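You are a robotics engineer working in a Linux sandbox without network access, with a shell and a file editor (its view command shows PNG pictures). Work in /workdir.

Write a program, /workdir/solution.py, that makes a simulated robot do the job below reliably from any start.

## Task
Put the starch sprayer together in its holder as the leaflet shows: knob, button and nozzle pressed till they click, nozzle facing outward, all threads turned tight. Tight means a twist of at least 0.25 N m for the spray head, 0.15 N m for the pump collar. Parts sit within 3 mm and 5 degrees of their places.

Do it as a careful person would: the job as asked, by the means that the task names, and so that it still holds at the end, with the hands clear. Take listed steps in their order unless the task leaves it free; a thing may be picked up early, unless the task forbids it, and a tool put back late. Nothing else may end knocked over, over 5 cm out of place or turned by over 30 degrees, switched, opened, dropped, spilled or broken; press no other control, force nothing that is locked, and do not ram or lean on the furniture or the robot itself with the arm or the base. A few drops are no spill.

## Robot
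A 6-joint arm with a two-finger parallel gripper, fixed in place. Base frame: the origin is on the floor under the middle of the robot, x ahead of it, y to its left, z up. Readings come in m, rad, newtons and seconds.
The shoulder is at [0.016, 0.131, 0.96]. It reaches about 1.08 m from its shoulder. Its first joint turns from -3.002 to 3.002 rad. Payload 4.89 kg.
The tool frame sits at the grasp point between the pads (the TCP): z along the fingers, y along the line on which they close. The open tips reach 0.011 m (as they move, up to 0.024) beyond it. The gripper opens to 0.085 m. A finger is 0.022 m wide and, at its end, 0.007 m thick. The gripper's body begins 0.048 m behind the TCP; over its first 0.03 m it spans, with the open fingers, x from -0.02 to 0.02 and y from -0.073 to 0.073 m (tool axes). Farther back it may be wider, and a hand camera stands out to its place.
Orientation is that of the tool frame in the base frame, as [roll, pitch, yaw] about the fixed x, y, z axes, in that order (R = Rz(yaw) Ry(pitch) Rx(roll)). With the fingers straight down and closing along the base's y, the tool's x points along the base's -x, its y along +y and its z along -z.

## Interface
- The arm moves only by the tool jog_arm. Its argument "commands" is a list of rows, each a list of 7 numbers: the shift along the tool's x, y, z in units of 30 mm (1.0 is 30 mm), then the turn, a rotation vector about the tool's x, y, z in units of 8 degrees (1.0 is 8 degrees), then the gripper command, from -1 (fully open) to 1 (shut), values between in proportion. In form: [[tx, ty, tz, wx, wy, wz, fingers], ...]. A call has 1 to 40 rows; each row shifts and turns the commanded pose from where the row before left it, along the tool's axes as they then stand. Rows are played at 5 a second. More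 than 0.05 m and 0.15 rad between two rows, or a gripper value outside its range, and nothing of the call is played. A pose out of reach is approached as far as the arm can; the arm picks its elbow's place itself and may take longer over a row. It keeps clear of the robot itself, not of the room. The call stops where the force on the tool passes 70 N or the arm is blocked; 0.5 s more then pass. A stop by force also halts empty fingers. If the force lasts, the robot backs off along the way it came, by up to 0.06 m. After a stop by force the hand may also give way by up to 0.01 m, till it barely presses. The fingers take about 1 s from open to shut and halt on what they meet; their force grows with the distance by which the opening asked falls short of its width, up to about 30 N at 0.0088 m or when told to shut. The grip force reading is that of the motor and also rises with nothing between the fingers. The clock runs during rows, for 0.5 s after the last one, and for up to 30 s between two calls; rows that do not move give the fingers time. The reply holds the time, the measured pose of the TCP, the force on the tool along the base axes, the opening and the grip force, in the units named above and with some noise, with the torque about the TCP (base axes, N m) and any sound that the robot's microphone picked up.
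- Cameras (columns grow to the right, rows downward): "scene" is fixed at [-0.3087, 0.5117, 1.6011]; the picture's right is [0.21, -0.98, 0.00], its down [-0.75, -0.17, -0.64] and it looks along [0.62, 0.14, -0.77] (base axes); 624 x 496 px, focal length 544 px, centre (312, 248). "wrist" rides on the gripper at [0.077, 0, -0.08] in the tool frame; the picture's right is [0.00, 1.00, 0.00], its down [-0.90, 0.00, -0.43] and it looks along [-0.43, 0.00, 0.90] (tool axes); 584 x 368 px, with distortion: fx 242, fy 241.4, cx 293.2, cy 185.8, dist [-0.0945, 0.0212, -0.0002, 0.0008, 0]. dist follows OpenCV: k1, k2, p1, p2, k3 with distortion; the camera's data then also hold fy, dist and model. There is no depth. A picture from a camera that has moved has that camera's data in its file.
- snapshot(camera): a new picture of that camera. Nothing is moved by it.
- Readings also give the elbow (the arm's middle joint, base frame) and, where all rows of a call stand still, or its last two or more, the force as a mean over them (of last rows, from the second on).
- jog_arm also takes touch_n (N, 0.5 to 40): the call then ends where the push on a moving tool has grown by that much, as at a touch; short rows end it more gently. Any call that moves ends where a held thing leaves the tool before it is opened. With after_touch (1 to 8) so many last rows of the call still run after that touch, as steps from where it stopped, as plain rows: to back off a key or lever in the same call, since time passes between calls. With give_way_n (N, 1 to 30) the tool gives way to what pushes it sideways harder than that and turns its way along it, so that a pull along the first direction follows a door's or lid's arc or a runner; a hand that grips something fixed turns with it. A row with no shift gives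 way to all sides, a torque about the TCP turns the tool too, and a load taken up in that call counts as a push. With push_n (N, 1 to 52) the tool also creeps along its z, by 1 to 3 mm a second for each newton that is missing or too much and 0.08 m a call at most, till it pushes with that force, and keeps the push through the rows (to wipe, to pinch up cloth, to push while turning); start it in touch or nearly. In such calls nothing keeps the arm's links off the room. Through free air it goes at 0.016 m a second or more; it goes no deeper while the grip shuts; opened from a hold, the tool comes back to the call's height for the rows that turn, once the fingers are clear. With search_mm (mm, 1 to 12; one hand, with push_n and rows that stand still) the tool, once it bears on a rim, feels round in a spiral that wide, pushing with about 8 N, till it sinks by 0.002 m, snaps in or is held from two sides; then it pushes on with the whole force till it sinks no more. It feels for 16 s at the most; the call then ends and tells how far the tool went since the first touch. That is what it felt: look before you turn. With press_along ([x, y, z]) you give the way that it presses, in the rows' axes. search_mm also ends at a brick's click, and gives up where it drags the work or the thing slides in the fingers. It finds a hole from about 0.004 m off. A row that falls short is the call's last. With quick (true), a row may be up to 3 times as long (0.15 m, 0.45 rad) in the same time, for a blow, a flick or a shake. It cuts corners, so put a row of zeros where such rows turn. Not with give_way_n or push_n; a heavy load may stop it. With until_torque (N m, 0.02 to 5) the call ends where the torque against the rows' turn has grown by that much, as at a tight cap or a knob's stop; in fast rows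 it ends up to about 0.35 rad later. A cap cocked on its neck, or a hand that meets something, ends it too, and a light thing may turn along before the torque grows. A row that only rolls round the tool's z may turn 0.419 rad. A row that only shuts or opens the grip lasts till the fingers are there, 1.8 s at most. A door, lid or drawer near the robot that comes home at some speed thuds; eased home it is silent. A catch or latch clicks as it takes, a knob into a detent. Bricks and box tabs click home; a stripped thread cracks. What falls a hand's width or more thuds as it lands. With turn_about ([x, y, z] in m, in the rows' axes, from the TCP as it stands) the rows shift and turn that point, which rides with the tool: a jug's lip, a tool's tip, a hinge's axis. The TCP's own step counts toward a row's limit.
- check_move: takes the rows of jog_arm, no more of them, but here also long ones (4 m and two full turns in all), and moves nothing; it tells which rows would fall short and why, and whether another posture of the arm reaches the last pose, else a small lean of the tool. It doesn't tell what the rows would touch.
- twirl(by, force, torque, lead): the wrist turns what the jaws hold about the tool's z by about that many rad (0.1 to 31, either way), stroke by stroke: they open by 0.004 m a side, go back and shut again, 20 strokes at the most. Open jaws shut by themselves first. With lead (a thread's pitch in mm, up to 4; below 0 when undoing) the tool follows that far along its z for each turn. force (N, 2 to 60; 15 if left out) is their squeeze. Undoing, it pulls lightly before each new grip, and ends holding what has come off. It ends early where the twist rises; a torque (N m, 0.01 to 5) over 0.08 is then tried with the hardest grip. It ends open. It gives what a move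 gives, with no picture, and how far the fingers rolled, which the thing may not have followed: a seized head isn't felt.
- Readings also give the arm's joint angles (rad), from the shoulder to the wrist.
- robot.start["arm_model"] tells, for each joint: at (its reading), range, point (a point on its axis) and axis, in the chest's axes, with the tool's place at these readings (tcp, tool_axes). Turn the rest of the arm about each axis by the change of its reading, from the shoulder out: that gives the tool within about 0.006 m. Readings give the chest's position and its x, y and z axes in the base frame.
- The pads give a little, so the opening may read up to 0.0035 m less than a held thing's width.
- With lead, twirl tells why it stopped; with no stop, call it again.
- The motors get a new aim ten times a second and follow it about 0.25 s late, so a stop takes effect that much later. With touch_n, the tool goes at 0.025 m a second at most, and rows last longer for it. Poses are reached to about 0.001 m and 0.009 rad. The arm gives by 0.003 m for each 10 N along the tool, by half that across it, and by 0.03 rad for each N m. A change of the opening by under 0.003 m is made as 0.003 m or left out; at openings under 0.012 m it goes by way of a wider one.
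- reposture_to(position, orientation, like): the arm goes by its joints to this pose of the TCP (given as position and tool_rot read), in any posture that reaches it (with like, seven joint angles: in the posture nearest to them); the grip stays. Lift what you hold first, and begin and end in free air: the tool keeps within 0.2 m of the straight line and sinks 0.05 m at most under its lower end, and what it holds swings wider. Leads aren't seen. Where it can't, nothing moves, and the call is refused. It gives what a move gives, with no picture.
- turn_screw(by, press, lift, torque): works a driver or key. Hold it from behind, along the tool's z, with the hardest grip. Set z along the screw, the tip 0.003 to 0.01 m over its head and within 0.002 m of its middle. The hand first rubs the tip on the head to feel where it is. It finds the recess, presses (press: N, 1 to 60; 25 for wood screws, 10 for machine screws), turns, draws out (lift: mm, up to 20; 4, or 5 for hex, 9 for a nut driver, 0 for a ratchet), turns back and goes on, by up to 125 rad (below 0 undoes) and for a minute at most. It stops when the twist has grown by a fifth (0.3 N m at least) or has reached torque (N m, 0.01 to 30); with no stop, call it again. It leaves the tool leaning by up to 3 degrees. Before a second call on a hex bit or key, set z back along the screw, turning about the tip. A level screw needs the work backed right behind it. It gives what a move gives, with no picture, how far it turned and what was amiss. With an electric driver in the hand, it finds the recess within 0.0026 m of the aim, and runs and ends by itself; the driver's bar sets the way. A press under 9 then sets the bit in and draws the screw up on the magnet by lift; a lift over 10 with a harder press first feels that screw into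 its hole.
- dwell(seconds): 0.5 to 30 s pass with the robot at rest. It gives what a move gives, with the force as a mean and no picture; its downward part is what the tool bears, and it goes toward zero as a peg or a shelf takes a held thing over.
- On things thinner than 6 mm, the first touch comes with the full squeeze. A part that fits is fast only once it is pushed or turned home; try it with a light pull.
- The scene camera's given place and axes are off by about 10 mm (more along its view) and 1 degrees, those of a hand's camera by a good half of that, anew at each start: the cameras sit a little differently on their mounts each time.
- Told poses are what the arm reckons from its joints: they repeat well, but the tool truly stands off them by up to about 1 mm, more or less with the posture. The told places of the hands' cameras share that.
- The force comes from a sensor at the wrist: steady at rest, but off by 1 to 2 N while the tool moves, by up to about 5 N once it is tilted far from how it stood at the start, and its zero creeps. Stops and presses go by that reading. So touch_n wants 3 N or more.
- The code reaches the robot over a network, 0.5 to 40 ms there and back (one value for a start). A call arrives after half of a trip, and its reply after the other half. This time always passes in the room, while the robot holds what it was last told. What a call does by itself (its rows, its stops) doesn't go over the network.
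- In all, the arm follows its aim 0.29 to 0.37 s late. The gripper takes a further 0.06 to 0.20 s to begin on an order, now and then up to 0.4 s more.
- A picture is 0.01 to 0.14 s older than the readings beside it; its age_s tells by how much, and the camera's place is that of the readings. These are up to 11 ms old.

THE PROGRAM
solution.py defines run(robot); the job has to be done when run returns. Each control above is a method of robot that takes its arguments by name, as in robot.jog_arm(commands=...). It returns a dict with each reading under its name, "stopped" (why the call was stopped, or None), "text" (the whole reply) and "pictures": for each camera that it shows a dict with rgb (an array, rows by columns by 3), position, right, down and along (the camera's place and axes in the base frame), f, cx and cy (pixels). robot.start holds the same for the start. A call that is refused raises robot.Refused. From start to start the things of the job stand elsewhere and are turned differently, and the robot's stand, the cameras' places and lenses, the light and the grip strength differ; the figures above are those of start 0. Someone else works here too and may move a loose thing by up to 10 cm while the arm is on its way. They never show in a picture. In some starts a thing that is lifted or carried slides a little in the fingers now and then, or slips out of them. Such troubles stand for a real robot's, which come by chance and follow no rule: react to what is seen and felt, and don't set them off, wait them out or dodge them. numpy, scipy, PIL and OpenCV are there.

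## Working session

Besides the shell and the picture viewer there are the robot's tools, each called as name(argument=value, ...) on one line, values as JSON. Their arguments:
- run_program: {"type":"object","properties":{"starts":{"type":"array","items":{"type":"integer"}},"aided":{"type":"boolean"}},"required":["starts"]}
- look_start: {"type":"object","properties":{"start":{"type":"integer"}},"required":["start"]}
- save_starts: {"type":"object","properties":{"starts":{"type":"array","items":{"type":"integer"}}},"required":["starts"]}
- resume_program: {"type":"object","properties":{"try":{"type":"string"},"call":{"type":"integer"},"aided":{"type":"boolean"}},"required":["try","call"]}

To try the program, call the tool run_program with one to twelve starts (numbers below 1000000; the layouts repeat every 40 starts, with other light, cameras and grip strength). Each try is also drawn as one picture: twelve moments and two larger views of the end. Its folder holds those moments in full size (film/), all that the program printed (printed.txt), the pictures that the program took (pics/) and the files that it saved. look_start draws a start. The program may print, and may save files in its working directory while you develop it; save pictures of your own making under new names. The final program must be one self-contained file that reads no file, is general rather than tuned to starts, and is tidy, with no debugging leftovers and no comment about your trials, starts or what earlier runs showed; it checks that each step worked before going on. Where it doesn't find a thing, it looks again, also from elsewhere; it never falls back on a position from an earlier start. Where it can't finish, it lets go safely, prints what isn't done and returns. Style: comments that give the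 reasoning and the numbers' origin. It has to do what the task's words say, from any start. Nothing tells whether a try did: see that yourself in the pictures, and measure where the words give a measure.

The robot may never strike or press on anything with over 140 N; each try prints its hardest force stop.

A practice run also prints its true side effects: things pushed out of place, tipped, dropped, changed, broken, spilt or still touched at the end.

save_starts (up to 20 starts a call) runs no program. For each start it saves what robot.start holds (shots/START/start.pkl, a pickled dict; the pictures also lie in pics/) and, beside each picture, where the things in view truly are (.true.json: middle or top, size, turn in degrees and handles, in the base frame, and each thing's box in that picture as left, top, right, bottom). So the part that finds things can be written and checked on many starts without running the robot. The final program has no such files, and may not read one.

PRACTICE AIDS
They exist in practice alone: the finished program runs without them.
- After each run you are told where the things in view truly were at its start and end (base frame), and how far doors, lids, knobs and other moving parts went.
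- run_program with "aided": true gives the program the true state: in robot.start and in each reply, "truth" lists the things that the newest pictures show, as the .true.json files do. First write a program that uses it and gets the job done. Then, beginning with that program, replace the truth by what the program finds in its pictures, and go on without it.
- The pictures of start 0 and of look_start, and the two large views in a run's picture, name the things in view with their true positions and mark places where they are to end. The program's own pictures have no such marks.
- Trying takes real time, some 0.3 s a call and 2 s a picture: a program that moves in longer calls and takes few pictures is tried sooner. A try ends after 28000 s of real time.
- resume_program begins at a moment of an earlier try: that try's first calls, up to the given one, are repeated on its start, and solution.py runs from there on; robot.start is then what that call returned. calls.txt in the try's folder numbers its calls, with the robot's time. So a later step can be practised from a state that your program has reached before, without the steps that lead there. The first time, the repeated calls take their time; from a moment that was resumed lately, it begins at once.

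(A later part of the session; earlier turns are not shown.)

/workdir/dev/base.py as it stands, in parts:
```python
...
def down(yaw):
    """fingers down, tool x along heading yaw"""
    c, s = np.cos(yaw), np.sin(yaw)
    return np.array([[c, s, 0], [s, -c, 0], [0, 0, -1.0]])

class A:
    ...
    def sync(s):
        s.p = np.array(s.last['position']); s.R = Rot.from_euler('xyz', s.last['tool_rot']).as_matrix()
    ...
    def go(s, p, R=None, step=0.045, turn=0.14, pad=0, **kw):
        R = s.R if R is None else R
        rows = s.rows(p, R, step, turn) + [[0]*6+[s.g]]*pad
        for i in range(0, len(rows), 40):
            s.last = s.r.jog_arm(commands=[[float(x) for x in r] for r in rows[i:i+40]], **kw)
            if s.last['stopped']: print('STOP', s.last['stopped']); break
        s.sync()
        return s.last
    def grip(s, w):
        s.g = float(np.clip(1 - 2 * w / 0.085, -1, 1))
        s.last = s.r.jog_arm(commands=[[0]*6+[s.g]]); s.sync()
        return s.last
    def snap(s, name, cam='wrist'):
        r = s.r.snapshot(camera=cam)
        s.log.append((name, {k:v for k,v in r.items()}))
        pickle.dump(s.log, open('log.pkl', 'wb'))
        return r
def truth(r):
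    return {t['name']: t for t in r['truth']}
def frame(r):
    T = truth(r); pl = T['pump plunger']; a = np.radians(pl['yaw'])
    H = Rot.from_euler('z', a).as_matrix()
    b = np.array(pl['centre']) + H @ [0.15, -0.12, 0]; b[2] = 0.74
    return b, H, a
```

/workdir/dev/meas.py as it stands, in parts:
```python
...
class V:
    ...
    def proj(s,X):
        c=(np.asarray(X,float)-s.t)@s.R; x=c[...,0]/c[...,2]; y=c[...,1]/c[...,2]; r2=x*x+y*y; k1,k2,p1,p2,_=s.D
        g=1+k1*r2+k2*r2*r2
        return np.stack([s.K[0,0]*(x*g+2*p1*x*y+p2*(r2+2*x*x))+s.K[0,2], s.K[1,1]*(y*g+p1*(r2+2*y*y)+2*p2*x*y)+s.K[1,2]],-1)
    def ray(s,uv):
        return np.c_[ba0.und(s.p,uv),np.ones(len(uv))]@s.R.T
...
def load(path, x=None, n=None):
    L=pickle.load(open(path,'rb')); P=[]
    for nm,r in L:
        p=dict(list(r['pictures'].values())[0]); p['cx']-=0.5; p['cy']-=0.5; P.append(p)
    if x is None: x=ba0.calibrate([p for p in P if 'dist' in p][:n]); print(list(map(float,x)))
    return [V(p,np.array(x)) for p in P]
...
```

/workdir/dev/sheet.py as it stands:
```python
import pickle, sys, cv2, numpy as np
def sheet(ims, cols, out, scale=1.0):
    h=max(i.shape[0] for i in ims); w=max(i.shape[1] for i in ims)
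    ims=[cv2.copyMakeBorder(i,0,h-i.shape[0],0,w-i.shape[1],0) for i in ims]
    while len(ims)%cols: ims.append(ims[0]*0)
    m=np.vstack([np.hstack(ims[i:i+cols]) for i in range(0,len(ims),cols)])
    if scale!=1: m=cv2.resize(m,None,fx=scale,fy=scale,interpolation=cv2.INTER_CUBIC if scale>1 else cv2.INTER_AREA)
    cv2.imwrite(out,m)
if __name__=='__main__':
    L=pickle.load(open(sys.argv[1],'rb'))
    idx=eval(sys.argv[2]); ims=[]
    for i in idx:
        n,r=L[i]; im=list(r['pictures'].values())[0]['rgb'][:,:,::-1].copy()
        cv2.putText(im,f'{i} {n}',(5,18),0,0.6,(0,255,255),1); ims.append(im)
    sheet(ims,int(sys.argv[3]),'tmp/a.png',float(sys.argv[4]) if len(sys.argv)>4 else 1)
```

View /workdir/tmp/a.png

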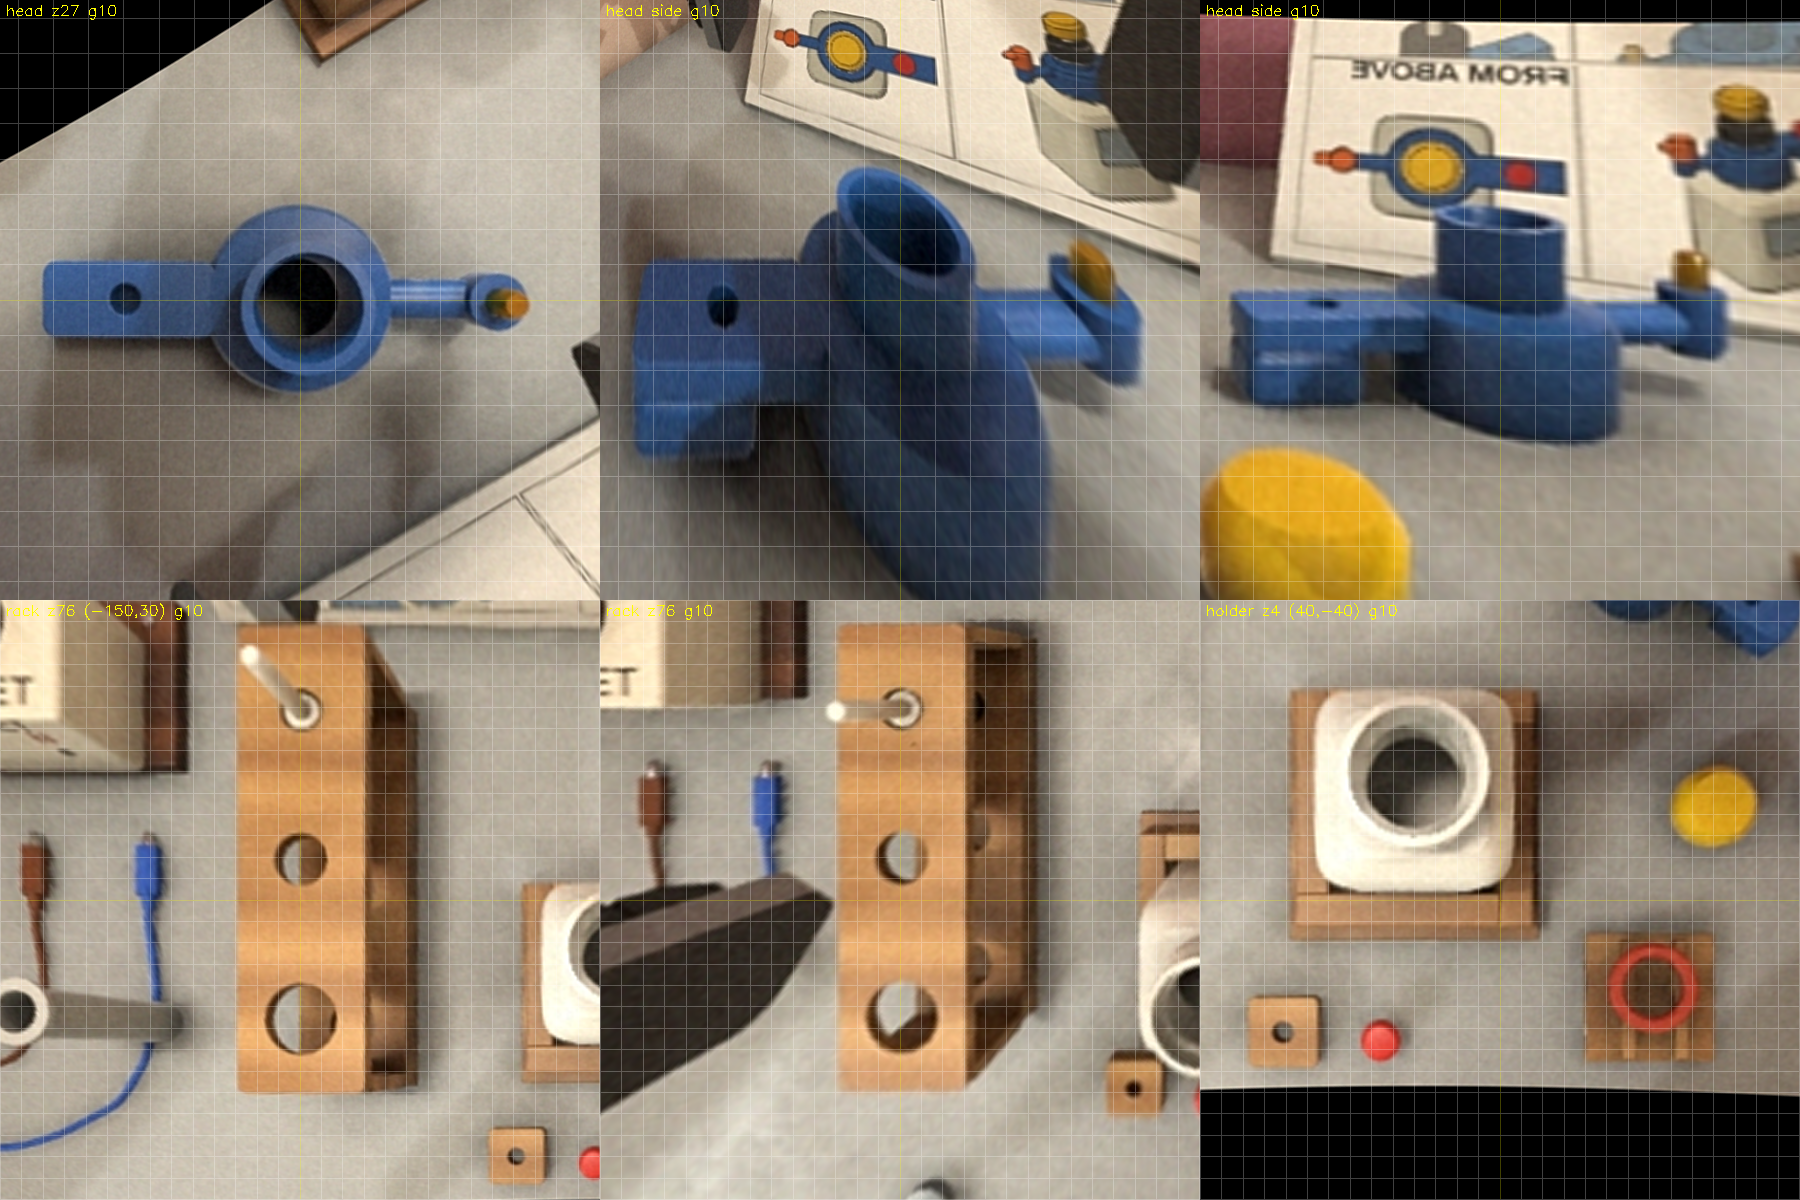

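```bash
cd /workdir && cat > tmp/m3.py <<'E'
import sys; sys.path.insert(0,'dev')
from meas import *
X=[-0.0025418287706689946, -0.0032913318206543238, -0.0038227555132810996, 0.00017472959292681638, 0.0049607417351490045, 0.008150430348763891]
W=load('runs/005_start6/log.pkl',X)
H=Rot.from_euler('z',-np.pi/4).as_matrix(); b=np.array([0.6411,0.2941,0.7409])
def pl(v,z):
    px=900; g=np.linspace(-0.45,0.45,px); P=b+(g[None,:,None]*H[:,0]-g[:,None,None]*H[:,1])+[0,0,z]
    uv=v.proj(P).astype(np.float32); uv[((P-v.t)@v.R[:,2])<0.02]=-1
    im=cv2.remap(np.ascontiguousarray(v.rgb[:,:,::-1]),uv[...,0],uv[...,1],cv2.INTER_CUBIC); ov=im.copy()
    for k in range(0,900,50): cv2.line(ov,(k,0),(k,px),(0,255,255) if k==450 else (255,255,255),1); cv2.line(ov,(0,k),(px,k),(0,255,255) if k==450 else (255,255,255),1)
    return cv2.addWeighted(im,0.75,ov,0.25,0)
sheet([pl(W[1],0),pl(W[4],0)],2,'tmp/a.png')
# point cloud of leaflet/board
sift=cv2.SIFT_create(contrastThreshold=0.02, enable_precise_upscale=True)
F=[sift.detectAndCompute(cv2.cvtColor(v.rgb,cv2.COLOR_RGB2GRAY),None) for v in W[:20]]
P=[]
for i in range(20):
  for j in range(i):
    if np.linalg.norm(W[i].t-W[j].t)<0.1: continue
    for a,c in cv2.BFMatcher().knnMatch(F[i][1],F[j][1],k=2):
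        if a.distance<0.7*c.distance:
            u,w=np.array(F[i][0][a.queryIdx].pt),np.array(F[j][0][a.trainIdx].pt)
            if np.linalg.norm(u-w)<5: continue
            d1,d2=W[i].ray([u])[0],W[j].ray([w])[0]
            s=np.linalg.lstsq(np.c_[d1,-d2],W[j].t-W[i].t,rcond=None)[0]; p=W[i].t+d1*s[0]; q=W[j].t+d2*s[1]
            if np.linalg.norm(p-q)<0.0007 and s.min()>0.05: P.append(((p+q)/2-b)@H)
P=np.array(P)*1000
m=(P[:,0]>-160)&(P[:,1]>190)&(P[:,0]<250); Q=P[m]
s=least_squares(lambda x:Q[:,1]-x[0]-x[1]*Q[:,2]-x[2]*Q[:,0],[200,0.7,0],loss='cauchy'); print('leaflet y=',s.x,len(Q),Q.min(0),Q.max(0))
m=(P[:,0]<-190)&(P[:,1]>150); Q=P[m]; print(Q[np.argsort(Q[:,1])][::max(1,len(Q)//25)].round())
E
python3 tmp/m3.py
```

```text
leaflet y= [ 2.03831590e+02  5.76545423e-01 -1.50263179e-02] 1204 [-158.40699384  206.92185001    5.23296171] [163.82066792 307.45967462 176.77332102]
[[-251.  165.   22.]
 [-279.  201.   15.]
 [-263.  211.    6.]
 [-256.  213.    7.]
 [-194.  224.   29.]
 [-263.  257.   35.]
 [-334.  261.   59.]
 [-335.  263.   57.]
 [-404.  282.  103.]
 [-379.  283.   95.]
 [-380.  284.   95.]
 [-415.  285.   95.]
 [-382.  286.   95.]
 [-384.  289.  102.]
 [-407.  290.  102.]
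 [-411.  292.  109.]
 [-373.  293.  110.]
 [-428.  293.  109.]
 [-373.  293.  110.]
 [-373.  294.  109.]
 [-430.  298.  117.]
 [-388.  301.  100.]
 [-377.  309.  139.]
 [-330.  309.  134.]
 [-436.  310.  139.]
 [-365.  310.  140.]
 [-432.  311.  127.]
 [-366.  312.  139.]
 [-418.  312.  142.]
 [-390.  316.  120.]
 [-372.  318.  147.]
 [-373.  319.  147.]]
```

View /workdir/tmp/a.png

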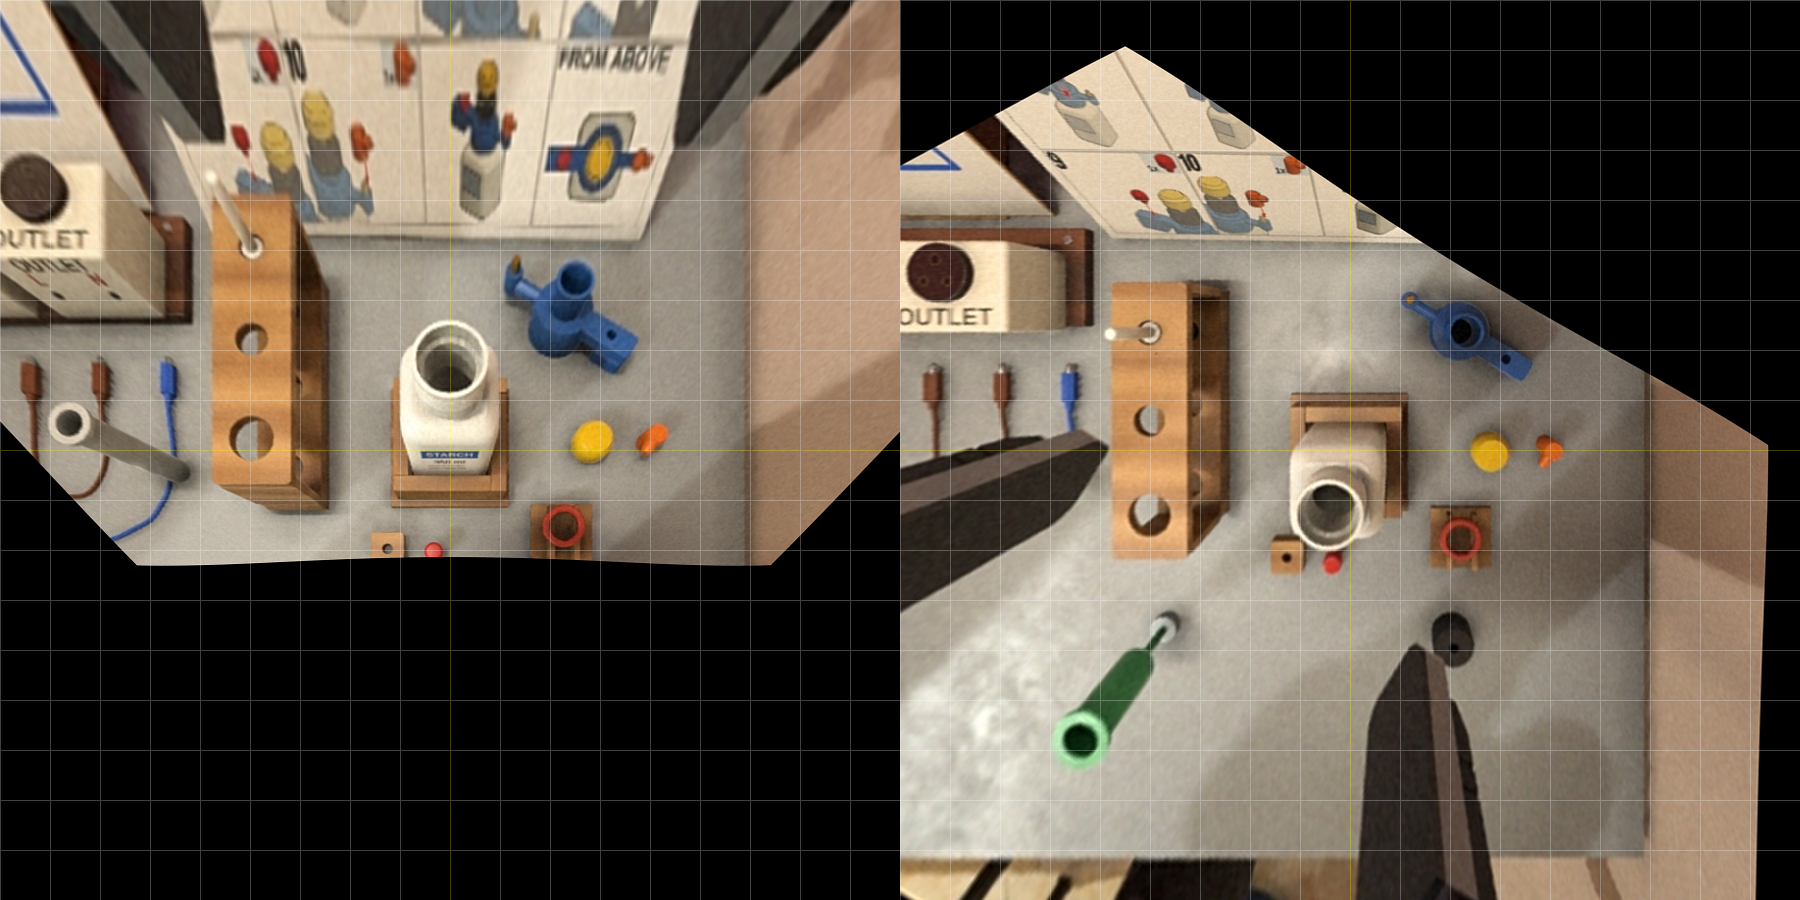

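```bash
cd /workdir
cat > tmp/fk.py <<'E'
import pickle, numpy as np
from scipy.spatial.transform import Rotation as Rot
def fk(q,m):
    P=np.array(m['point']+[m['tcp']]); A=np.array(m['axis']); Rt=np.array(m['tool_axes']).T
    for i in range(7):
        if i==2: continue
        R=Rot.from_rotvec(A[i]*(q[i]-m['at'][i])).as_matrix()
        P[i+1:]=(P[i+1:]-P[i])@R.T+P[i]; A[i+1:]=A[i+1:]@R.T; Rt=R@Rt
    return P+[0,0,0.96],A,Rt
m=pickle.load(open('shots/6/start.pkl','rb'))['arm_model']
H=Rot.from_euler('z',-np.pi/4).as_matrix(); b=np.array([0.6411,0.2941,0.7409])
for q in ([0.126, 0.942, 0.0, 0.733, 1.41, 1.257, -2.281],[-0.01, 0.595, 0.0, 1.271, 1.944, 1.459, 0.19],[0.11, 0.963, 0.0, 1.068, 1.897, 1.679, -0.67],[-0.054, 0.726, 0.0, 1.648, 2.676, 1.25, -0.792],[-0.054, 0.667, 0.0, 1.628, 2.166, 1.45, 0.723]):
    P,A,R=fk(q,m); print(((P-b)@H*1000).round()[3:].tolist(), 'w1 axis',(A[4]@H).round(2),'cam',((P[-1]+R@[0.077,0,-0.08]-b)@H*1000).round())
print(m)
for s in range(0,40,8):
    m=pickle.load(open(f'shots/{s}/start.pkl','rb'))['arm_model']
    P,A,R=fk([0,0,0,np.pi/2,np.pi/2,np.pi/2,0],m); print(P.round(4).tolist(),R.round(3).tolist())
E
python3 tmp/fk.py; grep -B1 -A1 STOP runs/005_start6/printed.txt
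```

```text
[[2.0, -343.0, 469.0], [241.0, -35.0, 428.0], [141.0, 43.0, 428.0], [160.0, 119.0, 310.0], [104.0, 117.0, 180.0]] w1 axis [ 0.79 -0.61  0.  ] cam [206. 119. 223.]
[[-38.0, -447.0, 571.0], [230.0, -185.0, 457.0], [141.0, -94.0, 457.0], [210.0, -11.0, 366.0], [207.0, 8.0, 225.0]] w1 axis [ 0.7  -0.71 -0.  ] cam [145. -45. 300.]
[[10.0, -342.0, 462.0], [229.0, -68.0, 288.0], [130.0, 11.0, 288.0], [192.0, 72.0, 176.0], [193.0, 47.0, 36.0]] w1 axis [ 0.78 -0.63 -0.  ] cam [193. -15. 128.]
[[2.0, -425.0, 537.0], [205.0, -243.0, 255.0], [120.0, -149.0, 255.0], [191.0, -43.0, 194.0], [191.0, 17.0, 65.0]] w1 axis [ 0.67 -0.74 -0.  ] cam [191. -86. 105.]
[[-12.0, -438.0, 553.0], [207.0, -242.0, 293.0], [122.0, -147.0, 293.0], [178.0, -81.0, 182.0], [153.0, -80.0, 42.0]] w1 axis [ 0.67 -0.74  0.  ] cam [ 91. -81. 134.]
{'at': [0.01414, -0.11938, 0.0, 1.75563, 1.63677, 1.57027, 0.01257], 'range': [[-2.96706, 2.96706], [-1.65806, 1.95477], [0.0, 0.0], [0.03491, 2.86234], [-1.15192, 4.76475], [-2.96706, 2.96706], [-3.05433, 3.05433]], 'point': [[0.06, 0.0, 0.0], [0.0581, 0.138, 0.0], [0.0581, 0.138, 0.0], [0.0093, 0.0063, 0.422], [0.4004, 0.0118, 0.3963], [0.3987, 0.1388, 0.3963], [0.4987, 0.1402, 0.2964]], 'axis': [[0.0, 0.0, 1.0], [-0.0141, 0.9999, 0.0], [0.0, 0.0, 0.0], [-0.0141, 0.9999, 0.0], [0.0141, -0.9999, 0.0], [-0.9999, -0.0141, -0.0005], [0.0005, 0.0005, -1.0]], 'slides': [False, False, False, False, False, False, False], 'tcp': [0.4988, 0.1403, 0.1543], 'tool_axes': [[-1.0, -0.0015, -0.0005], [-0.0015, 1.0, 0.0005], [0.0005, 0.0005, -1.0]]}
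[[0.06, 0.0, 0.96], [0.06, 0.138, 0.96], [0.06, 0.138, 0.96], [0.0599, 0.007, 1.385], [0.4519, 0.007, 1.385], [0.452, 0.134, 1.385], [0.5519, 0.134, 1.285], [0.5519, 0.134, 1.1429]] [[-1.0, 0.0, -0.0], [0.0, 1.0, -0.0], [0.0, -0.0, -1.0]]
[[0.06, 0.0, 0.96], [0.06, 0.138, 0.96], [0.06, 0.138, 0.96], [0.06, 0.007, 1.385], [0.452, 0.007, 1.3851], [0.4519, 0.134, 1.3851], [0.552, 0.134, 1.285], [0.552, 0.134, 1.143]] [[-1.0, -0.0, 0.0], [-0.0, 1.0, -0.0], [-0.0, -0.0, -1.0]]
[[0.06, 0.0, 0.96], [0.06, 0.138, 0.96], [0.06, 0.138, 0.96], [0.06, 0.007, 1.385], [0.4521, 0.007, 1.385], [0.452, 0.134, 1.385], [0.552, 0.134, 1.285], [0.5521, 0.134, 1.1429]] [[-1.0, 0.0, -0.0], [0.0, 1.0, 0.0], [0.0, 0.0, -1.0]]
[[0.06, 0.0, 0.96], [0.06, 0.138, 0.96], [0.06, 0.138, 0.96], [0.06, 0.007, 1.385], [0.452, 0.007, 1.385], [0.452, 0.134, 1.385], [0.552, 0.134, 1.285], [0.552, 0.134, 1.143]] [[-1.0, -0.0, 0.0], [-0.0, 1.0, -0.0], [-0.0, -0.0, -1.0]]
[[0.06, 0.0, 0.96], [0.06, 0.138, 0.96], [0.06, 0.138, 0.96], [0.06, 0.007, 1.385], [0.452, 0.007, 1.385], [0.452, 0.1341, 1.385], [0.552, 0.134, 1.2851], [0.552, 0.134, 1.143]] [[-1.0, -0.0, -0.0], [-0.0, 1.0, 0.0], [0.0, 0.0, -1.0]]
spray head [-0.0001  0.0004 -0.0002] [0.771 0.328 0.822] [0.307, 0.84, 0.0, 1.241, 2.159, 1.723, -2.054]
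STOP stopped in row 5: the arm was blocked (forearm on something outside); the commanded pose is now the measured one
STOP stopped in row 3: the arm was blocked; the commanded pose is now the measured one
spray head [-0.0069  0.0084  0.0782] [0.804 0.295 0.843] [0.126, 0.942, 0.0, 0.733, 1.41, 1.257, -2.281]
--
spray nozzle [-0.0005  0.0002 -0.0002] [0.789 0.17  0.806] [-0.054, 0.726, 0.0, 1.648, 2.676, 1.25, -0.792]
STOP stopped in row 9: the arm was blocked; the commanded pose is now the measured one
STOP stopped in row 2: the arm was blocked (forearm on something outside); the commanded pose is now the measured one
spray nozzle [-0.0175  0.0269  0.1885] [0.811 0.126 0.777] [-0.01, 0.595, 0.0, 1.271, 1.944, 1.459, 0.19]
```

```bash
cd /workdir && cat >> dev/base.py <<'E'
def tipz(w): return -0.033 + np.sqrt(0.0575**2 - (w/2 - 0.0055)**2)
def rep(tag, r):
    print(tag, 't', r['time_s'], r['position'], r['tool_rot'], 'F', r['wrist_force'], 'T', r['wrist_torque'], 'op', r['opening'], r['grip_force'], 'q7', r['joint angles'][6], '|', r['stopped'],
          {k: v for k, v in r.items() if k not in ('stopped','text','time_s','position','tool_rot','wrist_force','wrist_torque','opening','grip_force','joint angles','elbow',"joints allow a turn about the tool's z of",'chest position','chest axes','truth','pictures','arm_model')})
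def tr(a, *names):
    T = truth(a.snap('s', 'scene'))
    for n in names:
        if n in T: print('   TRUE', n, T[n]['centre'], T[n]['yaw'], T[n]['tilt'], T[n]['foot_top_z'], {k: v for k, v in T[n].items() if k not in ('name','centre','yaw','tilt','foot_top_z','size','box')})
    return T
E
cat > dev/e3.py <<'E'
def run(robot):
    a = A(robot)
    b, H, yaw = frame(robot.start); T = truth(robot.start)
    R0 = down(-np.pi/2)
    a.go(b + [0, -0.1, 0.3], R0)
    # does a zero row re-base on the measured pose?
    for k in range(3): rep('zero', robot.jog_arm(commands=[[0]*6+[-1]]*3))
    for k in range(4): rep('0.3mm', robot.jog_arm(commands=[[0.01,0,0,0,0,0,-1]]))
    for w in [0.06, 0.05, 0.04, 0.038, 0.037, 0.03, 0.02, 0.01, 0.0, 0.085]:
        rep('grip %.3f' % w, a.grip(w))
    for head, tilt, d in [(-90, 0, .3), (-90, 25, .3), (-30, 0, .3), (-170, 0, .3), (-130, 20, .22), (-60, 20, .22), (-90,-15,.2)]:
        R = down(np.radians(head)) @ Rot.from_rotvec([0, np.radians(-tilt), 0]).as_matrix()
        p = b + [0, 0.15, 0.1] - R @ np.array([-0.30, 0, 0.954]) * d - R @ [0.077, 0, -0.08]
        a.go(p, R, pad=1); a.snap('cal')
    c = np.array(T['dip tube']['centre']); 
    a.grip(0.06)
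    a.go([c[0], c[1], 0.9], R0); a.snap('pre'); z = 0.843 - 0.006 + tipz(0.04)
    a.go([c[0], c[1], z], R0, step=0.01, pad=2); a.snap('at'); rep('grip', a.grip(0.034)); a.snap('held')
    a.go([c[0], c[1], z + 0.15], R0, step=0.02); a.snap('lifted'); tr(a, 'dip tube')
    a.go([b[0], b[1], z + 0.135], R0, step=0.02, pad=2); a.snap('over')
    rep('ins', a.go([b[0], b[1], 0.861 + tipz(0.04) + 0.03], R0, step=0.01, touch_n=4)); a.snap('in')
    rep('ins', a.go([b[0], b[1], 0.861 + tipz(0.04) - 0.005], R0, step=0.002, touch_n=4)); a.snap('in'); tr(a, 'dip tube')
    a.go(a.p + [0, 0, 0.001]); rep('open', a.grip(0.055)); tr(a, 'dip tube', 'starch bottle')
    a.go(a.p + [0, 0, 0.05]); a.snap('done')
    c = np.array(T['sealing ring']['centre'])
    a.go([c[0], c[1], 0.93], R0); a.go([c[0], c[1], 0.81], R0); a.snap('pre'); z = 0.759 - 0.005 + tipz(0.04)
    a.go([c[0], c[1], z], R0, step=0.01, pad=2); a.snap('at')
    for w in [0.044, 0.041, 0.038, 0.035]:
        rep('grip', a.grip(w)); a.snap('held')
    a.go([c[0], c[1], 0.93], R0, step=0.02); a.snap('lifted'); tr(a, 'sealing ring')
    a.go([b[0], b[1], 0.93], R0, step=0.02, pad=2); a.snap('over')
    a.go([b[0], b[1], 0.861 + tipz(0.04) + 0.005], R0, step=0.01, pad=2); a.snap('over')
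    rep('ins', a.go([b[0], b[1], 0.861 + tipz(0.04) - 0.005], R0, step=0.001, touch_n=4)); a.snap('in'); tr(a, 'sealing ring')
    a.go(a.p + [0, 0, 0.001]); rep('open', a.grip(0.055)); tr(a, 'sealing ring', 'dip tube', 'starch bottle')
    a.go(a.p + [0, 0, 0.05]); a.snap('done')
E
cat dev/base.py dev/e3.py > solution.py
```

```text
(no output)
```

run_program(starts=[1], aided=true)

```text
start 1: the program ran to its end; ended at 81 s after 82 calls; force stops 0; side effects: none; picture: runs/006_start1/film.png
truly, at the start (base frame, m): dip tube middle [0.22, 0.853, 0.791], turned 45.0 degrees; sealing ring middle [0.405, 0.625, 0.756], turned 0.0 degrees; pump barrel middle [0.257, 0.583, 0.785], turned -96.0 degrees; pump plunger middle [0.145, 0.83, 0.8], turned 0.0 degrees; spray head middle [0.42, 0.835, 0.765], turned 171.0 degrees; pump collar middle [0.308, 0.852, 0.749], turned 180.0 degrees; pump knob middle [0.335, 0.596, 0.75], turned -44.0 degrees; thumb button middle [0.44, 0.54, 0.749], turned -156.0 degrees; spray nozzle middle [0.182, 0.564, 0.75], turned -82.0 degrees; starch bottle middle [0.295, 0.71, 0.803], turned 0.0 degrees
truly, at the end (base frame, m): dip tube middle [0.295, 0.71, 0.803], turned 45.0 degrees; sealing ring middle [0.296, 0.71, 0.857], turned 0.0 degrees; pump barrel middle [0.257, 0.583, 0.785], turned -96.0 degrees; pump plunger middle [0.145, 0.83, 0.8], turned 0.0 degrees; spray head middle [0.42, 0.835, 0.765], turned 171.0 degrees; pump collar middle [0.308, 0.852, 0.749], turned 180.0 degrees; pump knob middle [0.335, 0.596, 0.75], turned -44.0 degrees; thumb button middle [0.44, 0.54, 0.749], turned -156.0 degrees; spray nozzle middle [0.182, 0.564, 0.75], turned -82.0 degrees; starch bottle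 middle [0.295, 0.71, 0.803], turned 0.0 degrees; leaflet middle [0.315, 1.029, 0.873], turned 0.0 degrees; blue plug middle [0.02, 0.776, 0.746], turned 0.0 degrees; brown plug middle [-0.046, 0.776, 0.746], turned 0.0 degrees; brown lead middle [-0.08, 0.703, 0.743]
0.0, -1.571] F [-0.6, -0.3, 1.1] T [0.04, -0.09, 0.02] op 0.0382 18.8 q7 -0.501 | stopped in row 18: the force on the tool changed by as much as was asked; the commanded pose now lies on the row's line, as far along as the tool got {'stopped in row 18': "the force on the tool changed by as much as was asked; the commanded pose now lies on the row's line, as far along as the tool got"}
   TRUE dip tube [0.296, 0.71, 0.816] 45.0 0 [0.764, 0.867] {}
open t 58.1 [0.2953, 0.7096, 0.8848] [-3.14, 0.0, -1.562] F [-0.5, -0.2, 0.8] T [0.01, -0.07, 0.01] op 0.055 0.1 q7 -0.51 | None {'mean force': [-0.51, -0.12, 0.6]}
   TRUE dip tube [0.295, 0.71, 0.803] 45.0 0 [0.752, 0.854] {}
   TRUE starch bottle [0.295, 0.71, 0.803] 0.0 0 [0.746, 0.861] {}
grip t 64.9 [0.4044, 0.6254, 0.777] [3.141, -0.002, -1.569] F [-0.2, 0.0, 0.5] T [-0.02, -0.04, 0.0] op 0.0441 0.0 q7 -0.693 | None {'mean force': [-0.3, 0.03, 0.61]}
grip t 66.4 [0.4044, 0.6254, 0.777] [3.141, -0.002, -1.569] F [-0.2, 0.0, 0.8] T [-0.02, -0.04, 0.02] op 0.041 0.1 q7 -0.693 | None {'mean force': [-0.28, 0.07, 0.65]}
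grip t 67.9 [0.4044, 0.6254, 0.777] [3.141, -0.002, -1.569] F [-0.3, 0.2, 0.7] T [-0.04, -0.05, 0.02] op 0.0382 1.1 q7 -0.693 | None {'mean force': [-0.31, 0.04, 0.77]}
grip t 68.9 [0.4044, 0.6254, 0.7773] [3.141, -0.002, -1.569] F [0.0, -0.1, 1.2] T [0.02, -0.03, 0.02] op 0.0335 1.2 q7 -0.693 | None {'mean force': [-0.04, 0.01, 1.26]}
   TRUE sealing ring [0.406, 0.624, 0.908] 0.0 0 [0.905, 0.911] {}
STOP stopped in row 6: the force on the tool changed by as much as was asked; the commanded pose now lies on the row's line, as far along as the tool got
ins t 77.5 [0.2951, 0.7103, 0.8844] [-3.136, 0.0, -1.573] F [-0.2, 0.2, 1.4] T [-0.03, -0.05, 0.01] op 0.0335 1.0 q7 -0.497 | stopped in row 6: the force on the tool changed by as much as was asked; the commanded pose now lies on the row's line, as far along as the tool got {'stopped in row 6': "the force on the tool changed by as much as was asked; the commanded pose now lies on the row's line, as far along as the tool got"}
   TRUE sealing ring [0.295, 0.71, 0.862] 0.0 0 [0.859, 0.865] {}
open t 79.6 [0.2957, 0.7106, 0.8854] [3.14, -0.003, -1.573] F [-0.3, -0.2, 0.3] T [0.01, -0.04, 0.0] op 0.0558 0.1 q7 -0.499 | None {'mean force': [-0.23, -0.04, 0.43]}
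   TRUE sealing ring [0.296, 0.71, 0.857] 0.0 0 [0.854, 0.86] {}
   TRUE dip tube [0.295, 0.71, 0.803] 45.0 0 [0.752, 0.854] {}
   TRUE starch bottle [0.295, 0.71, 0.803] 0.0 0 [0.746, 0.861] {}
```

```bash
cd /workdir && head -22 runs/006_start1/printed.txt | cut -c1-200; python3 dev/sheet.py runs/006_start1/log.pkl "[7,9,10,12,14,17,18,23,24,27,28,31]" 3
```

```text
zero t 4.3 [0.2952, 0.6103, 1.0397] [3.142, -0.002, -1.576] F [-0.2, -0.1, 0.6] T [0.01, -0.04, 0.0] op 0.085 0.2 q7 -0.567 | None {'mean force': [-0.22, -0.07, 0.59]}
zero t 5.5 [0.2952, 0.6103, 1.0397] [3.142, -0.002, -1.576] F [-0.1, -0.1, 0.7] T [0.02, -0.02, -0.01] op 0.085 0.1 q7 -0.567 | None {'mean force': [-0.21, -0.04, 0.65]}
zero t 6.7 [0.2952, 0.6103, 1.0397] [3.142, -0.002, -1.576] F [-0.2, -0.1, 0.5] T [0.01, -0.04, 0.0] op 0.085 0.0 q7 -0.567 | None {'mean force': [-0.22, -0.08, 0.61]}
0.3mm t 7.5 [0.2952, 0.6103, 1.0397] [3.142, -0.002, -1.576] F [-0.1, -0.1, 0.7] T [0.01, -0.03, 0.01] op 0.085 0.0 q7 -0.567 | None {}
0.3mm t 8.4 [0.2956, 0.6096, 1.0394] [3.142, -0.002, -1.576] F [-0.1, 0.0, 0.6] T [0.0, -0.02, 0.0] op 0.085 0.1 q7 -0.569 | None {}
0.3mm t 9.2 [0.2948, 0.609, 1.0393] [3.142, -0.002, -1.576] F [-0.1, -0.1, 0.0] T [0.02, -0.02, 0.01] op 0.085 0.1 q7 -0.569 | None {}
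0.3mm t 10.0 [0.2948, 0.609, 1.0393] [3.142, -0.002, -1.576] F [-0.3, -0.3, 0.0] T [0.04, -0.04, 0.01] op 0.085 0.1 q7 -0.569 | None {}
grip 0.060 t 11.2 [0.2948, 0.609, 1.0393] [-3.142, -0.002, -1.567] F [0.0, -0.4, 0.1] T [0.06, 0.0, 0.0] op 0.0605 0.1 q7 -0.578 | None {'mean force': [-0.07, -0.28, 0.24]}
grip 0.050 t 12.5 [0.2948, 0.609, 1.0393] [-3.142, -0.002, -1.567] F [0.0, -0.4, 0.3] T [0.06, 0.0, 0.01] op 0.0503 0.0 q7 -0.578 | None {'mean force': [-0.05, -0.38, 0.33]}
grip 0.040 t 13.5 [0.2948, 0.609, 1.0393] [-3.142, -0.002, -1.567] F [-0.1, -0.5, 0.5] T [0.07, -0.01, 0.01] op 0.0406 0.1 q7 -0.578 | None {'mean force': [-0.04, -0.35, 0.31]}
grip 0.038 t 14.9 [0.2948, 0.609, 1.0393] [-3.142, -0.002, -1.567] F [0.1, -0.4, 0.1] T [0.06, 0.0, 0.01] op 0.0371 0.0 q7 -0.578 | None {'mean force': [-0.04, -0.41, 0.32]}
grip 0.037 t 15.8 [0.2948, 0.609, 1.0393] [-3.142, -0.002, -1.567] F [-0.2, -0.3, 0.3] T [0.05, -0.03, 0.01] op 0.0371 0.0 q7 -0.578 | None {'mean force': [-0.07, -0.4, 0.33]}
grip 0.030 t 16.8 [0.2948, 0.609, 1.0393] [-3.142, -0.002, -1.567] F [-0.1, -0.3, 0.5] T [0.04, -0.03, 0.0] op 0.0304 0.1 q7 -0.578 | None {'mean force': [-0.07, -0.39, 0.36]}
grip 0.020 t 17.8 [0.2948, 0.609, 1.0393] [-3.142, -0.002, -1.567] F [0.0, -0.3, 0.5] T [0.04, -0.01, 0.01] op 0.0203 0.1 q7 -0.578 | None {'mean force': [-0.03, -0.42, 0.34]}
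grip 0.010 t 18.8 [0.2948, 0.609, 1.0393] [-3.142, -0.002, -1.567] F [0.1, -0.3, 0.2] T [0.05, 0.02, 0.0] op 0.0105 0.1 q7 -0.578 | None {'mean force': [0.0, -0.42, 0.36]}
grip 0.000 t 19.9 [0.2948, 0.609, 1.0393] [-3.142, -0.002, -1.567] F [0.0, -0.3, 0.3] T [0.05, 0.0, 0.01] op 0.0 23.0 q7 -0.578 | None {'mean force': [-0.01, -0.41, 0.36]}
grip 0.085 t 21.9 [0.2948, 0.609, 1.0393] [-3.142, -0.002, -1.567] F [-0.2, -0.7, 0.5] T [0.1, -0.03, 0.0] op 0.085 0.0 q7 -0.578 | None {'mean force': [0.02, -0.43, 0.4]}
grip t 42.2 [0.2198, 0.8533, 0.8594] [3.138, -0.002, -1.569] F [0.1, -0.2, 0.5] T [0.02, 0.0, 0.02] op 0.0382 18.2 q7 -0.342 | None {'mean force': [0.06, -0.26, 0.34]}
   TRUE dip tube [0.22, 0.853, 0.942] 45.0 0 [0.89, 0.993] {}
ins t 51.8 [0.2954, 0.7096, 0.9134] [-3.14, 0.0, -1.571] F [0.0, 0.0, 0.5] T [0.0, 0.01, 0.02] op 0.0382 18.3 q7 -0.501 | None {}
STOP stopped in row 18: the force on the tool changed by as much as was asked; the commanded pose now lies on the row's line, as far along as the tool got
ins t 56.0 [0.2956, 0.7101, 0.8838] [-3.141, 0.0, -1.571] F [-0.6, -0.3, 1.1] T [0.04, -0.09, 0.02] op 0.0382 18.8 q7 -0.501 | stopped in row 18: the force on the tool changed by as much as was asked;
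```

View /workdir/tmp/a.png

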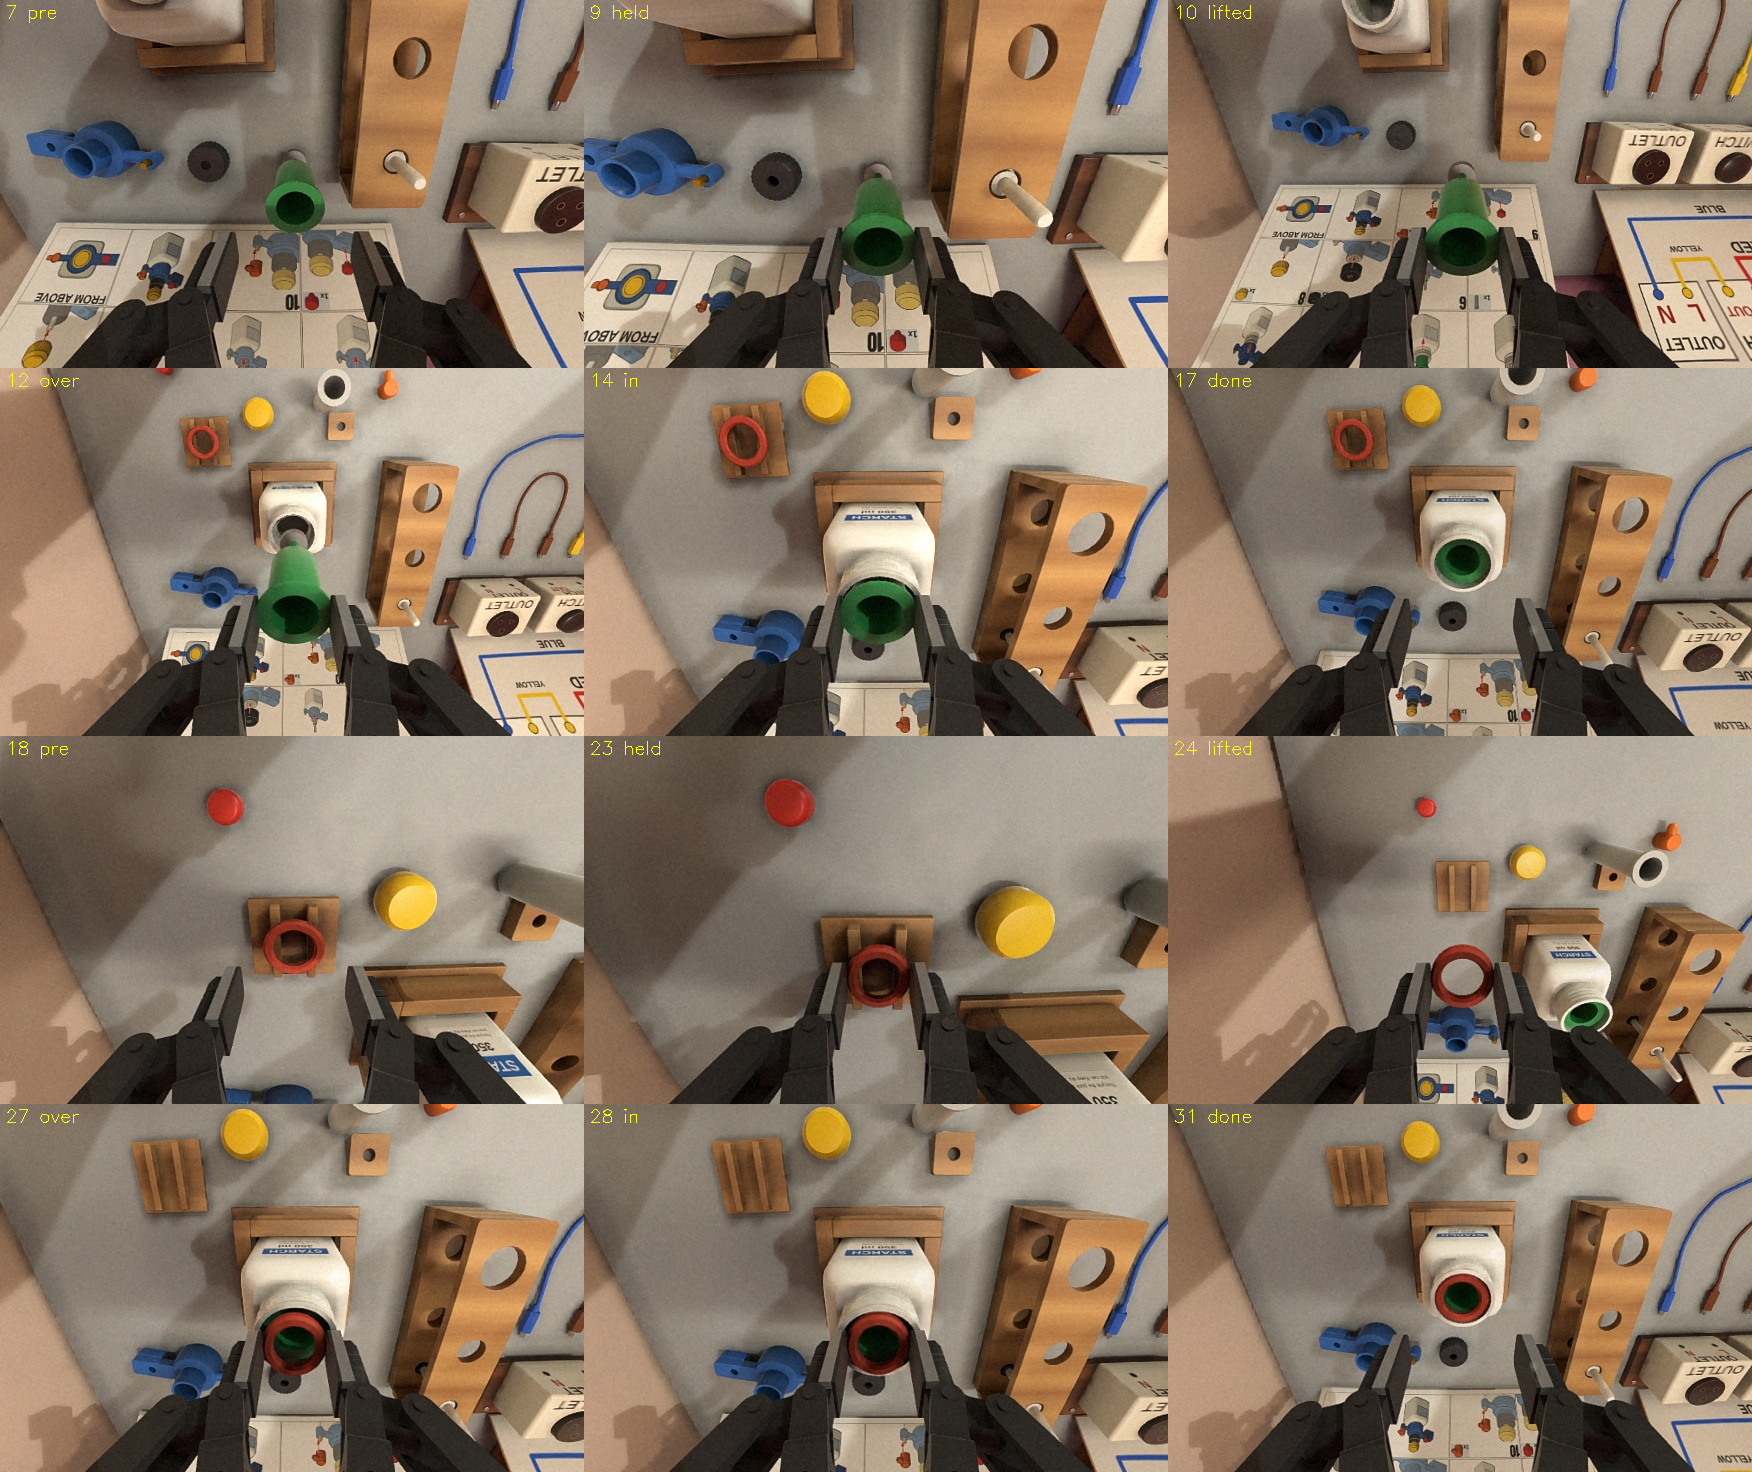

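```bash
cd /workdir && cat > dev/e4.py <<'E'
def run(robot):
    a = A(robot); a.g = 1 - 2 * 0.055 / 0.085
    T = tr(a, 'spray head'); b = np.array([0.2953, 0.710, 0.74])
    h = T['spray head']; hy = np.radians(h['yaw']); c = np.array(h['centre']) + 0.0055 * np.array([np.cos(hy), np.sin(hy), 0])
    R0 = down(hy)
    a.go(a.p + [0, 0, 0.03]); a.go([c[0], c[1], 0.95], R0); a.go([c[0], c[1], 0.85], R0); a.snap('pre')
    z = 0.74 + 0.033 + tipz(0.032)
    a.go([c[0], c[1], z], R0, step=0.01, pad=2); rep('grip', a.grip(0.02)); a.snap('held')
    a.go([c[0], c[1], 0.95], R0, step=0.02); a.snap('lifted'); tr(a, 'spray head')
    a.go([b[0], b[1], 0.95], R0, step=0.02); a.go([b[0], b[1], z + 0.125], R0, step=0.01, pad=2); a.snap('over')
    rep('ins', a.go([b[0], b[1], z + 0.09], R0, step=0.002, touch_n=4)); a.snap('in'); tr(a, 'spray head', 'starch bottle')
    for k in range(8):
        r = robot.jog_arm(commands=[[0, 0, 0, 0, 0, 1.0, a.g]] * 4, push_n=6, until_torque=0.3); rep('turn', r); tr(a, 'spray head', 'starch bottle')
        if r['joint angles'][6] > 2.3 or r['stopped']: break
    a.last = r; a.sync(); a.snap('turned')
E
cat dev/base.py dev/e4.py > solution.py
```

```text
(no output)
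```

resume_program(try="runs/006_start1", call=82, aided=true)

```text
start 1: the program ran to its end; ended at 101 s after 22 calls; force stops 0; side effects: sp head is still touched; picture: runs/007_start1/film.png
truly, at the start (base frame, m): dip tube middle [0.22, 0.853, 0.791], turned 45.0 degrees; sealing ring middle [0.405, 0.625, 0.756], turned 0.0 degrees; pump barrel middle [0.257, 0.583, 0.785], turned -96.0 degrees; pump plunger middle [0.145, 0.83, 0.8], turned 0.0 degrees; spray head middle [0.42, 0.835, 0.765], turned 171.0 degrees; pump collar middle [0.308, 0.852, 0.749], turned 180.0 degrees; pump knob middle [0.335, 0.596, 0.75], turned -44.0 degrees; thumb button middle [0.44, 0.54, 0.749], turned -156.0 degrees; spray nozzle middle [0.182, 0.564, 0.75], turned -82.0 degrees; starch bottle middle [0.295, 0.71, 0.803], turned 0.0 degrees
truly, at the end (base frame, m): pump barrel middle [0.257, 0.583, 0.785], turned -96.0 degrees; pump plunger middle [0.145, 0.83, 0.8], turned 0.0 degrees; spray head middle [0.296, 0.705, 0.875], turned 107.0 degrees; pump collar middle [0.308, 0.852, 0.749], turned 180.0 degrees; pump knob middle [0.335, 0.596, 0.75], turned -44.0 degrees; thumb button middle [0.44, 0.54, 0.749], turned -156.0 degrees; spray nozzle middle [0.182, 0.564, 0.75], turned -82.0 degrees; starch bottle middle [0.295, 0.71, 0.803], turned -1.0 degrees; leaflet middle [0.315, 1.029, 0.873], turned 0.0 degrees; blue plug middle [0.02, 0.776, 0.746], turned 0.0 degrees; brown plug middle [-0.046, 0.776, 0.746], turned 0.0 degrees
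   TRUE spray head [0.42, 0.835, 0.765] 171.0 0 [0.74, 0.79] {}
grip t 89.6 [0.4149, 0.8358, 0.7966] [3.14, 0.005, 2.986] F [-0.4, 0.0, 0.9] T [-0.01, -0.04, 0.0] op 0.0316 32.2 q7 1.176 | None {'mean force': [-0.35, -0.13, 0.97]}
   TRUE spray head [0.419, 0.834, 0.879] 171.0 1 [0.854, 0.905] {}
STOP stopped in row 9: the force on the tool changed by as much as was asked; the commanded pose now lies on the row's line, as far along as the tool got
ins t 98.3 [0.295, 0.7103, 0.9068] [-3.136, 0.004, 2.986] F [-0.2, -0.3, 1.0] T [0.03, -0.02, 0.01] op 0.0316 32.1 q7 1.227 | stopped in row 9: the force on the tool changed by as much as was asked; the commanded pose now lies on the row's line, as far along as the tool got {'stopped in row 9': "the force on the tool changed by as much as was asked; the commanded pose now lies on the row's line, as far along as the tool got"}
   TRUE spray head [0.3, 0.709, 0.875] 171.0 0 [0.85, 0.901] {}
   TRUE starch bottle [0.294, 0.709, 0.804] 0.0 0 [0.746, 0.861] {}
turn t 99.8 [0.295, 0.7099, 0.9063] [-3.138, 0.004, 2.433] F [-0.4, -1.6, 4.9] T [0.03, 0.0, 0.06] op 0.0316 32.2 q7 1.78 | None {}
   TRUE spray head [0.298, 0.707, 0.875] 139.0 0 [0.85, 0.9] {}
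   TRUE starch bottle [0.294, 0.71, 0.804] 0.0 0 [0.746, 0.861] {}
turn t 101.2 [0.295, 0.7098, 0.906] [-3.142, 0.002, 1.871] F [-0.7, -1.7, 4.7] T [0.02, -0.01, 0.04] op 0.0316 31.7 q7 2.342 | None {}
   TRUE spray head [0.296, 0.705, 0.875] 107.0 0 [0.849, 0.9] {}
   TRUE starch bottle [0.295, 0.71, 0.803] -1.0 0 [0.746, 0.861] {}
```

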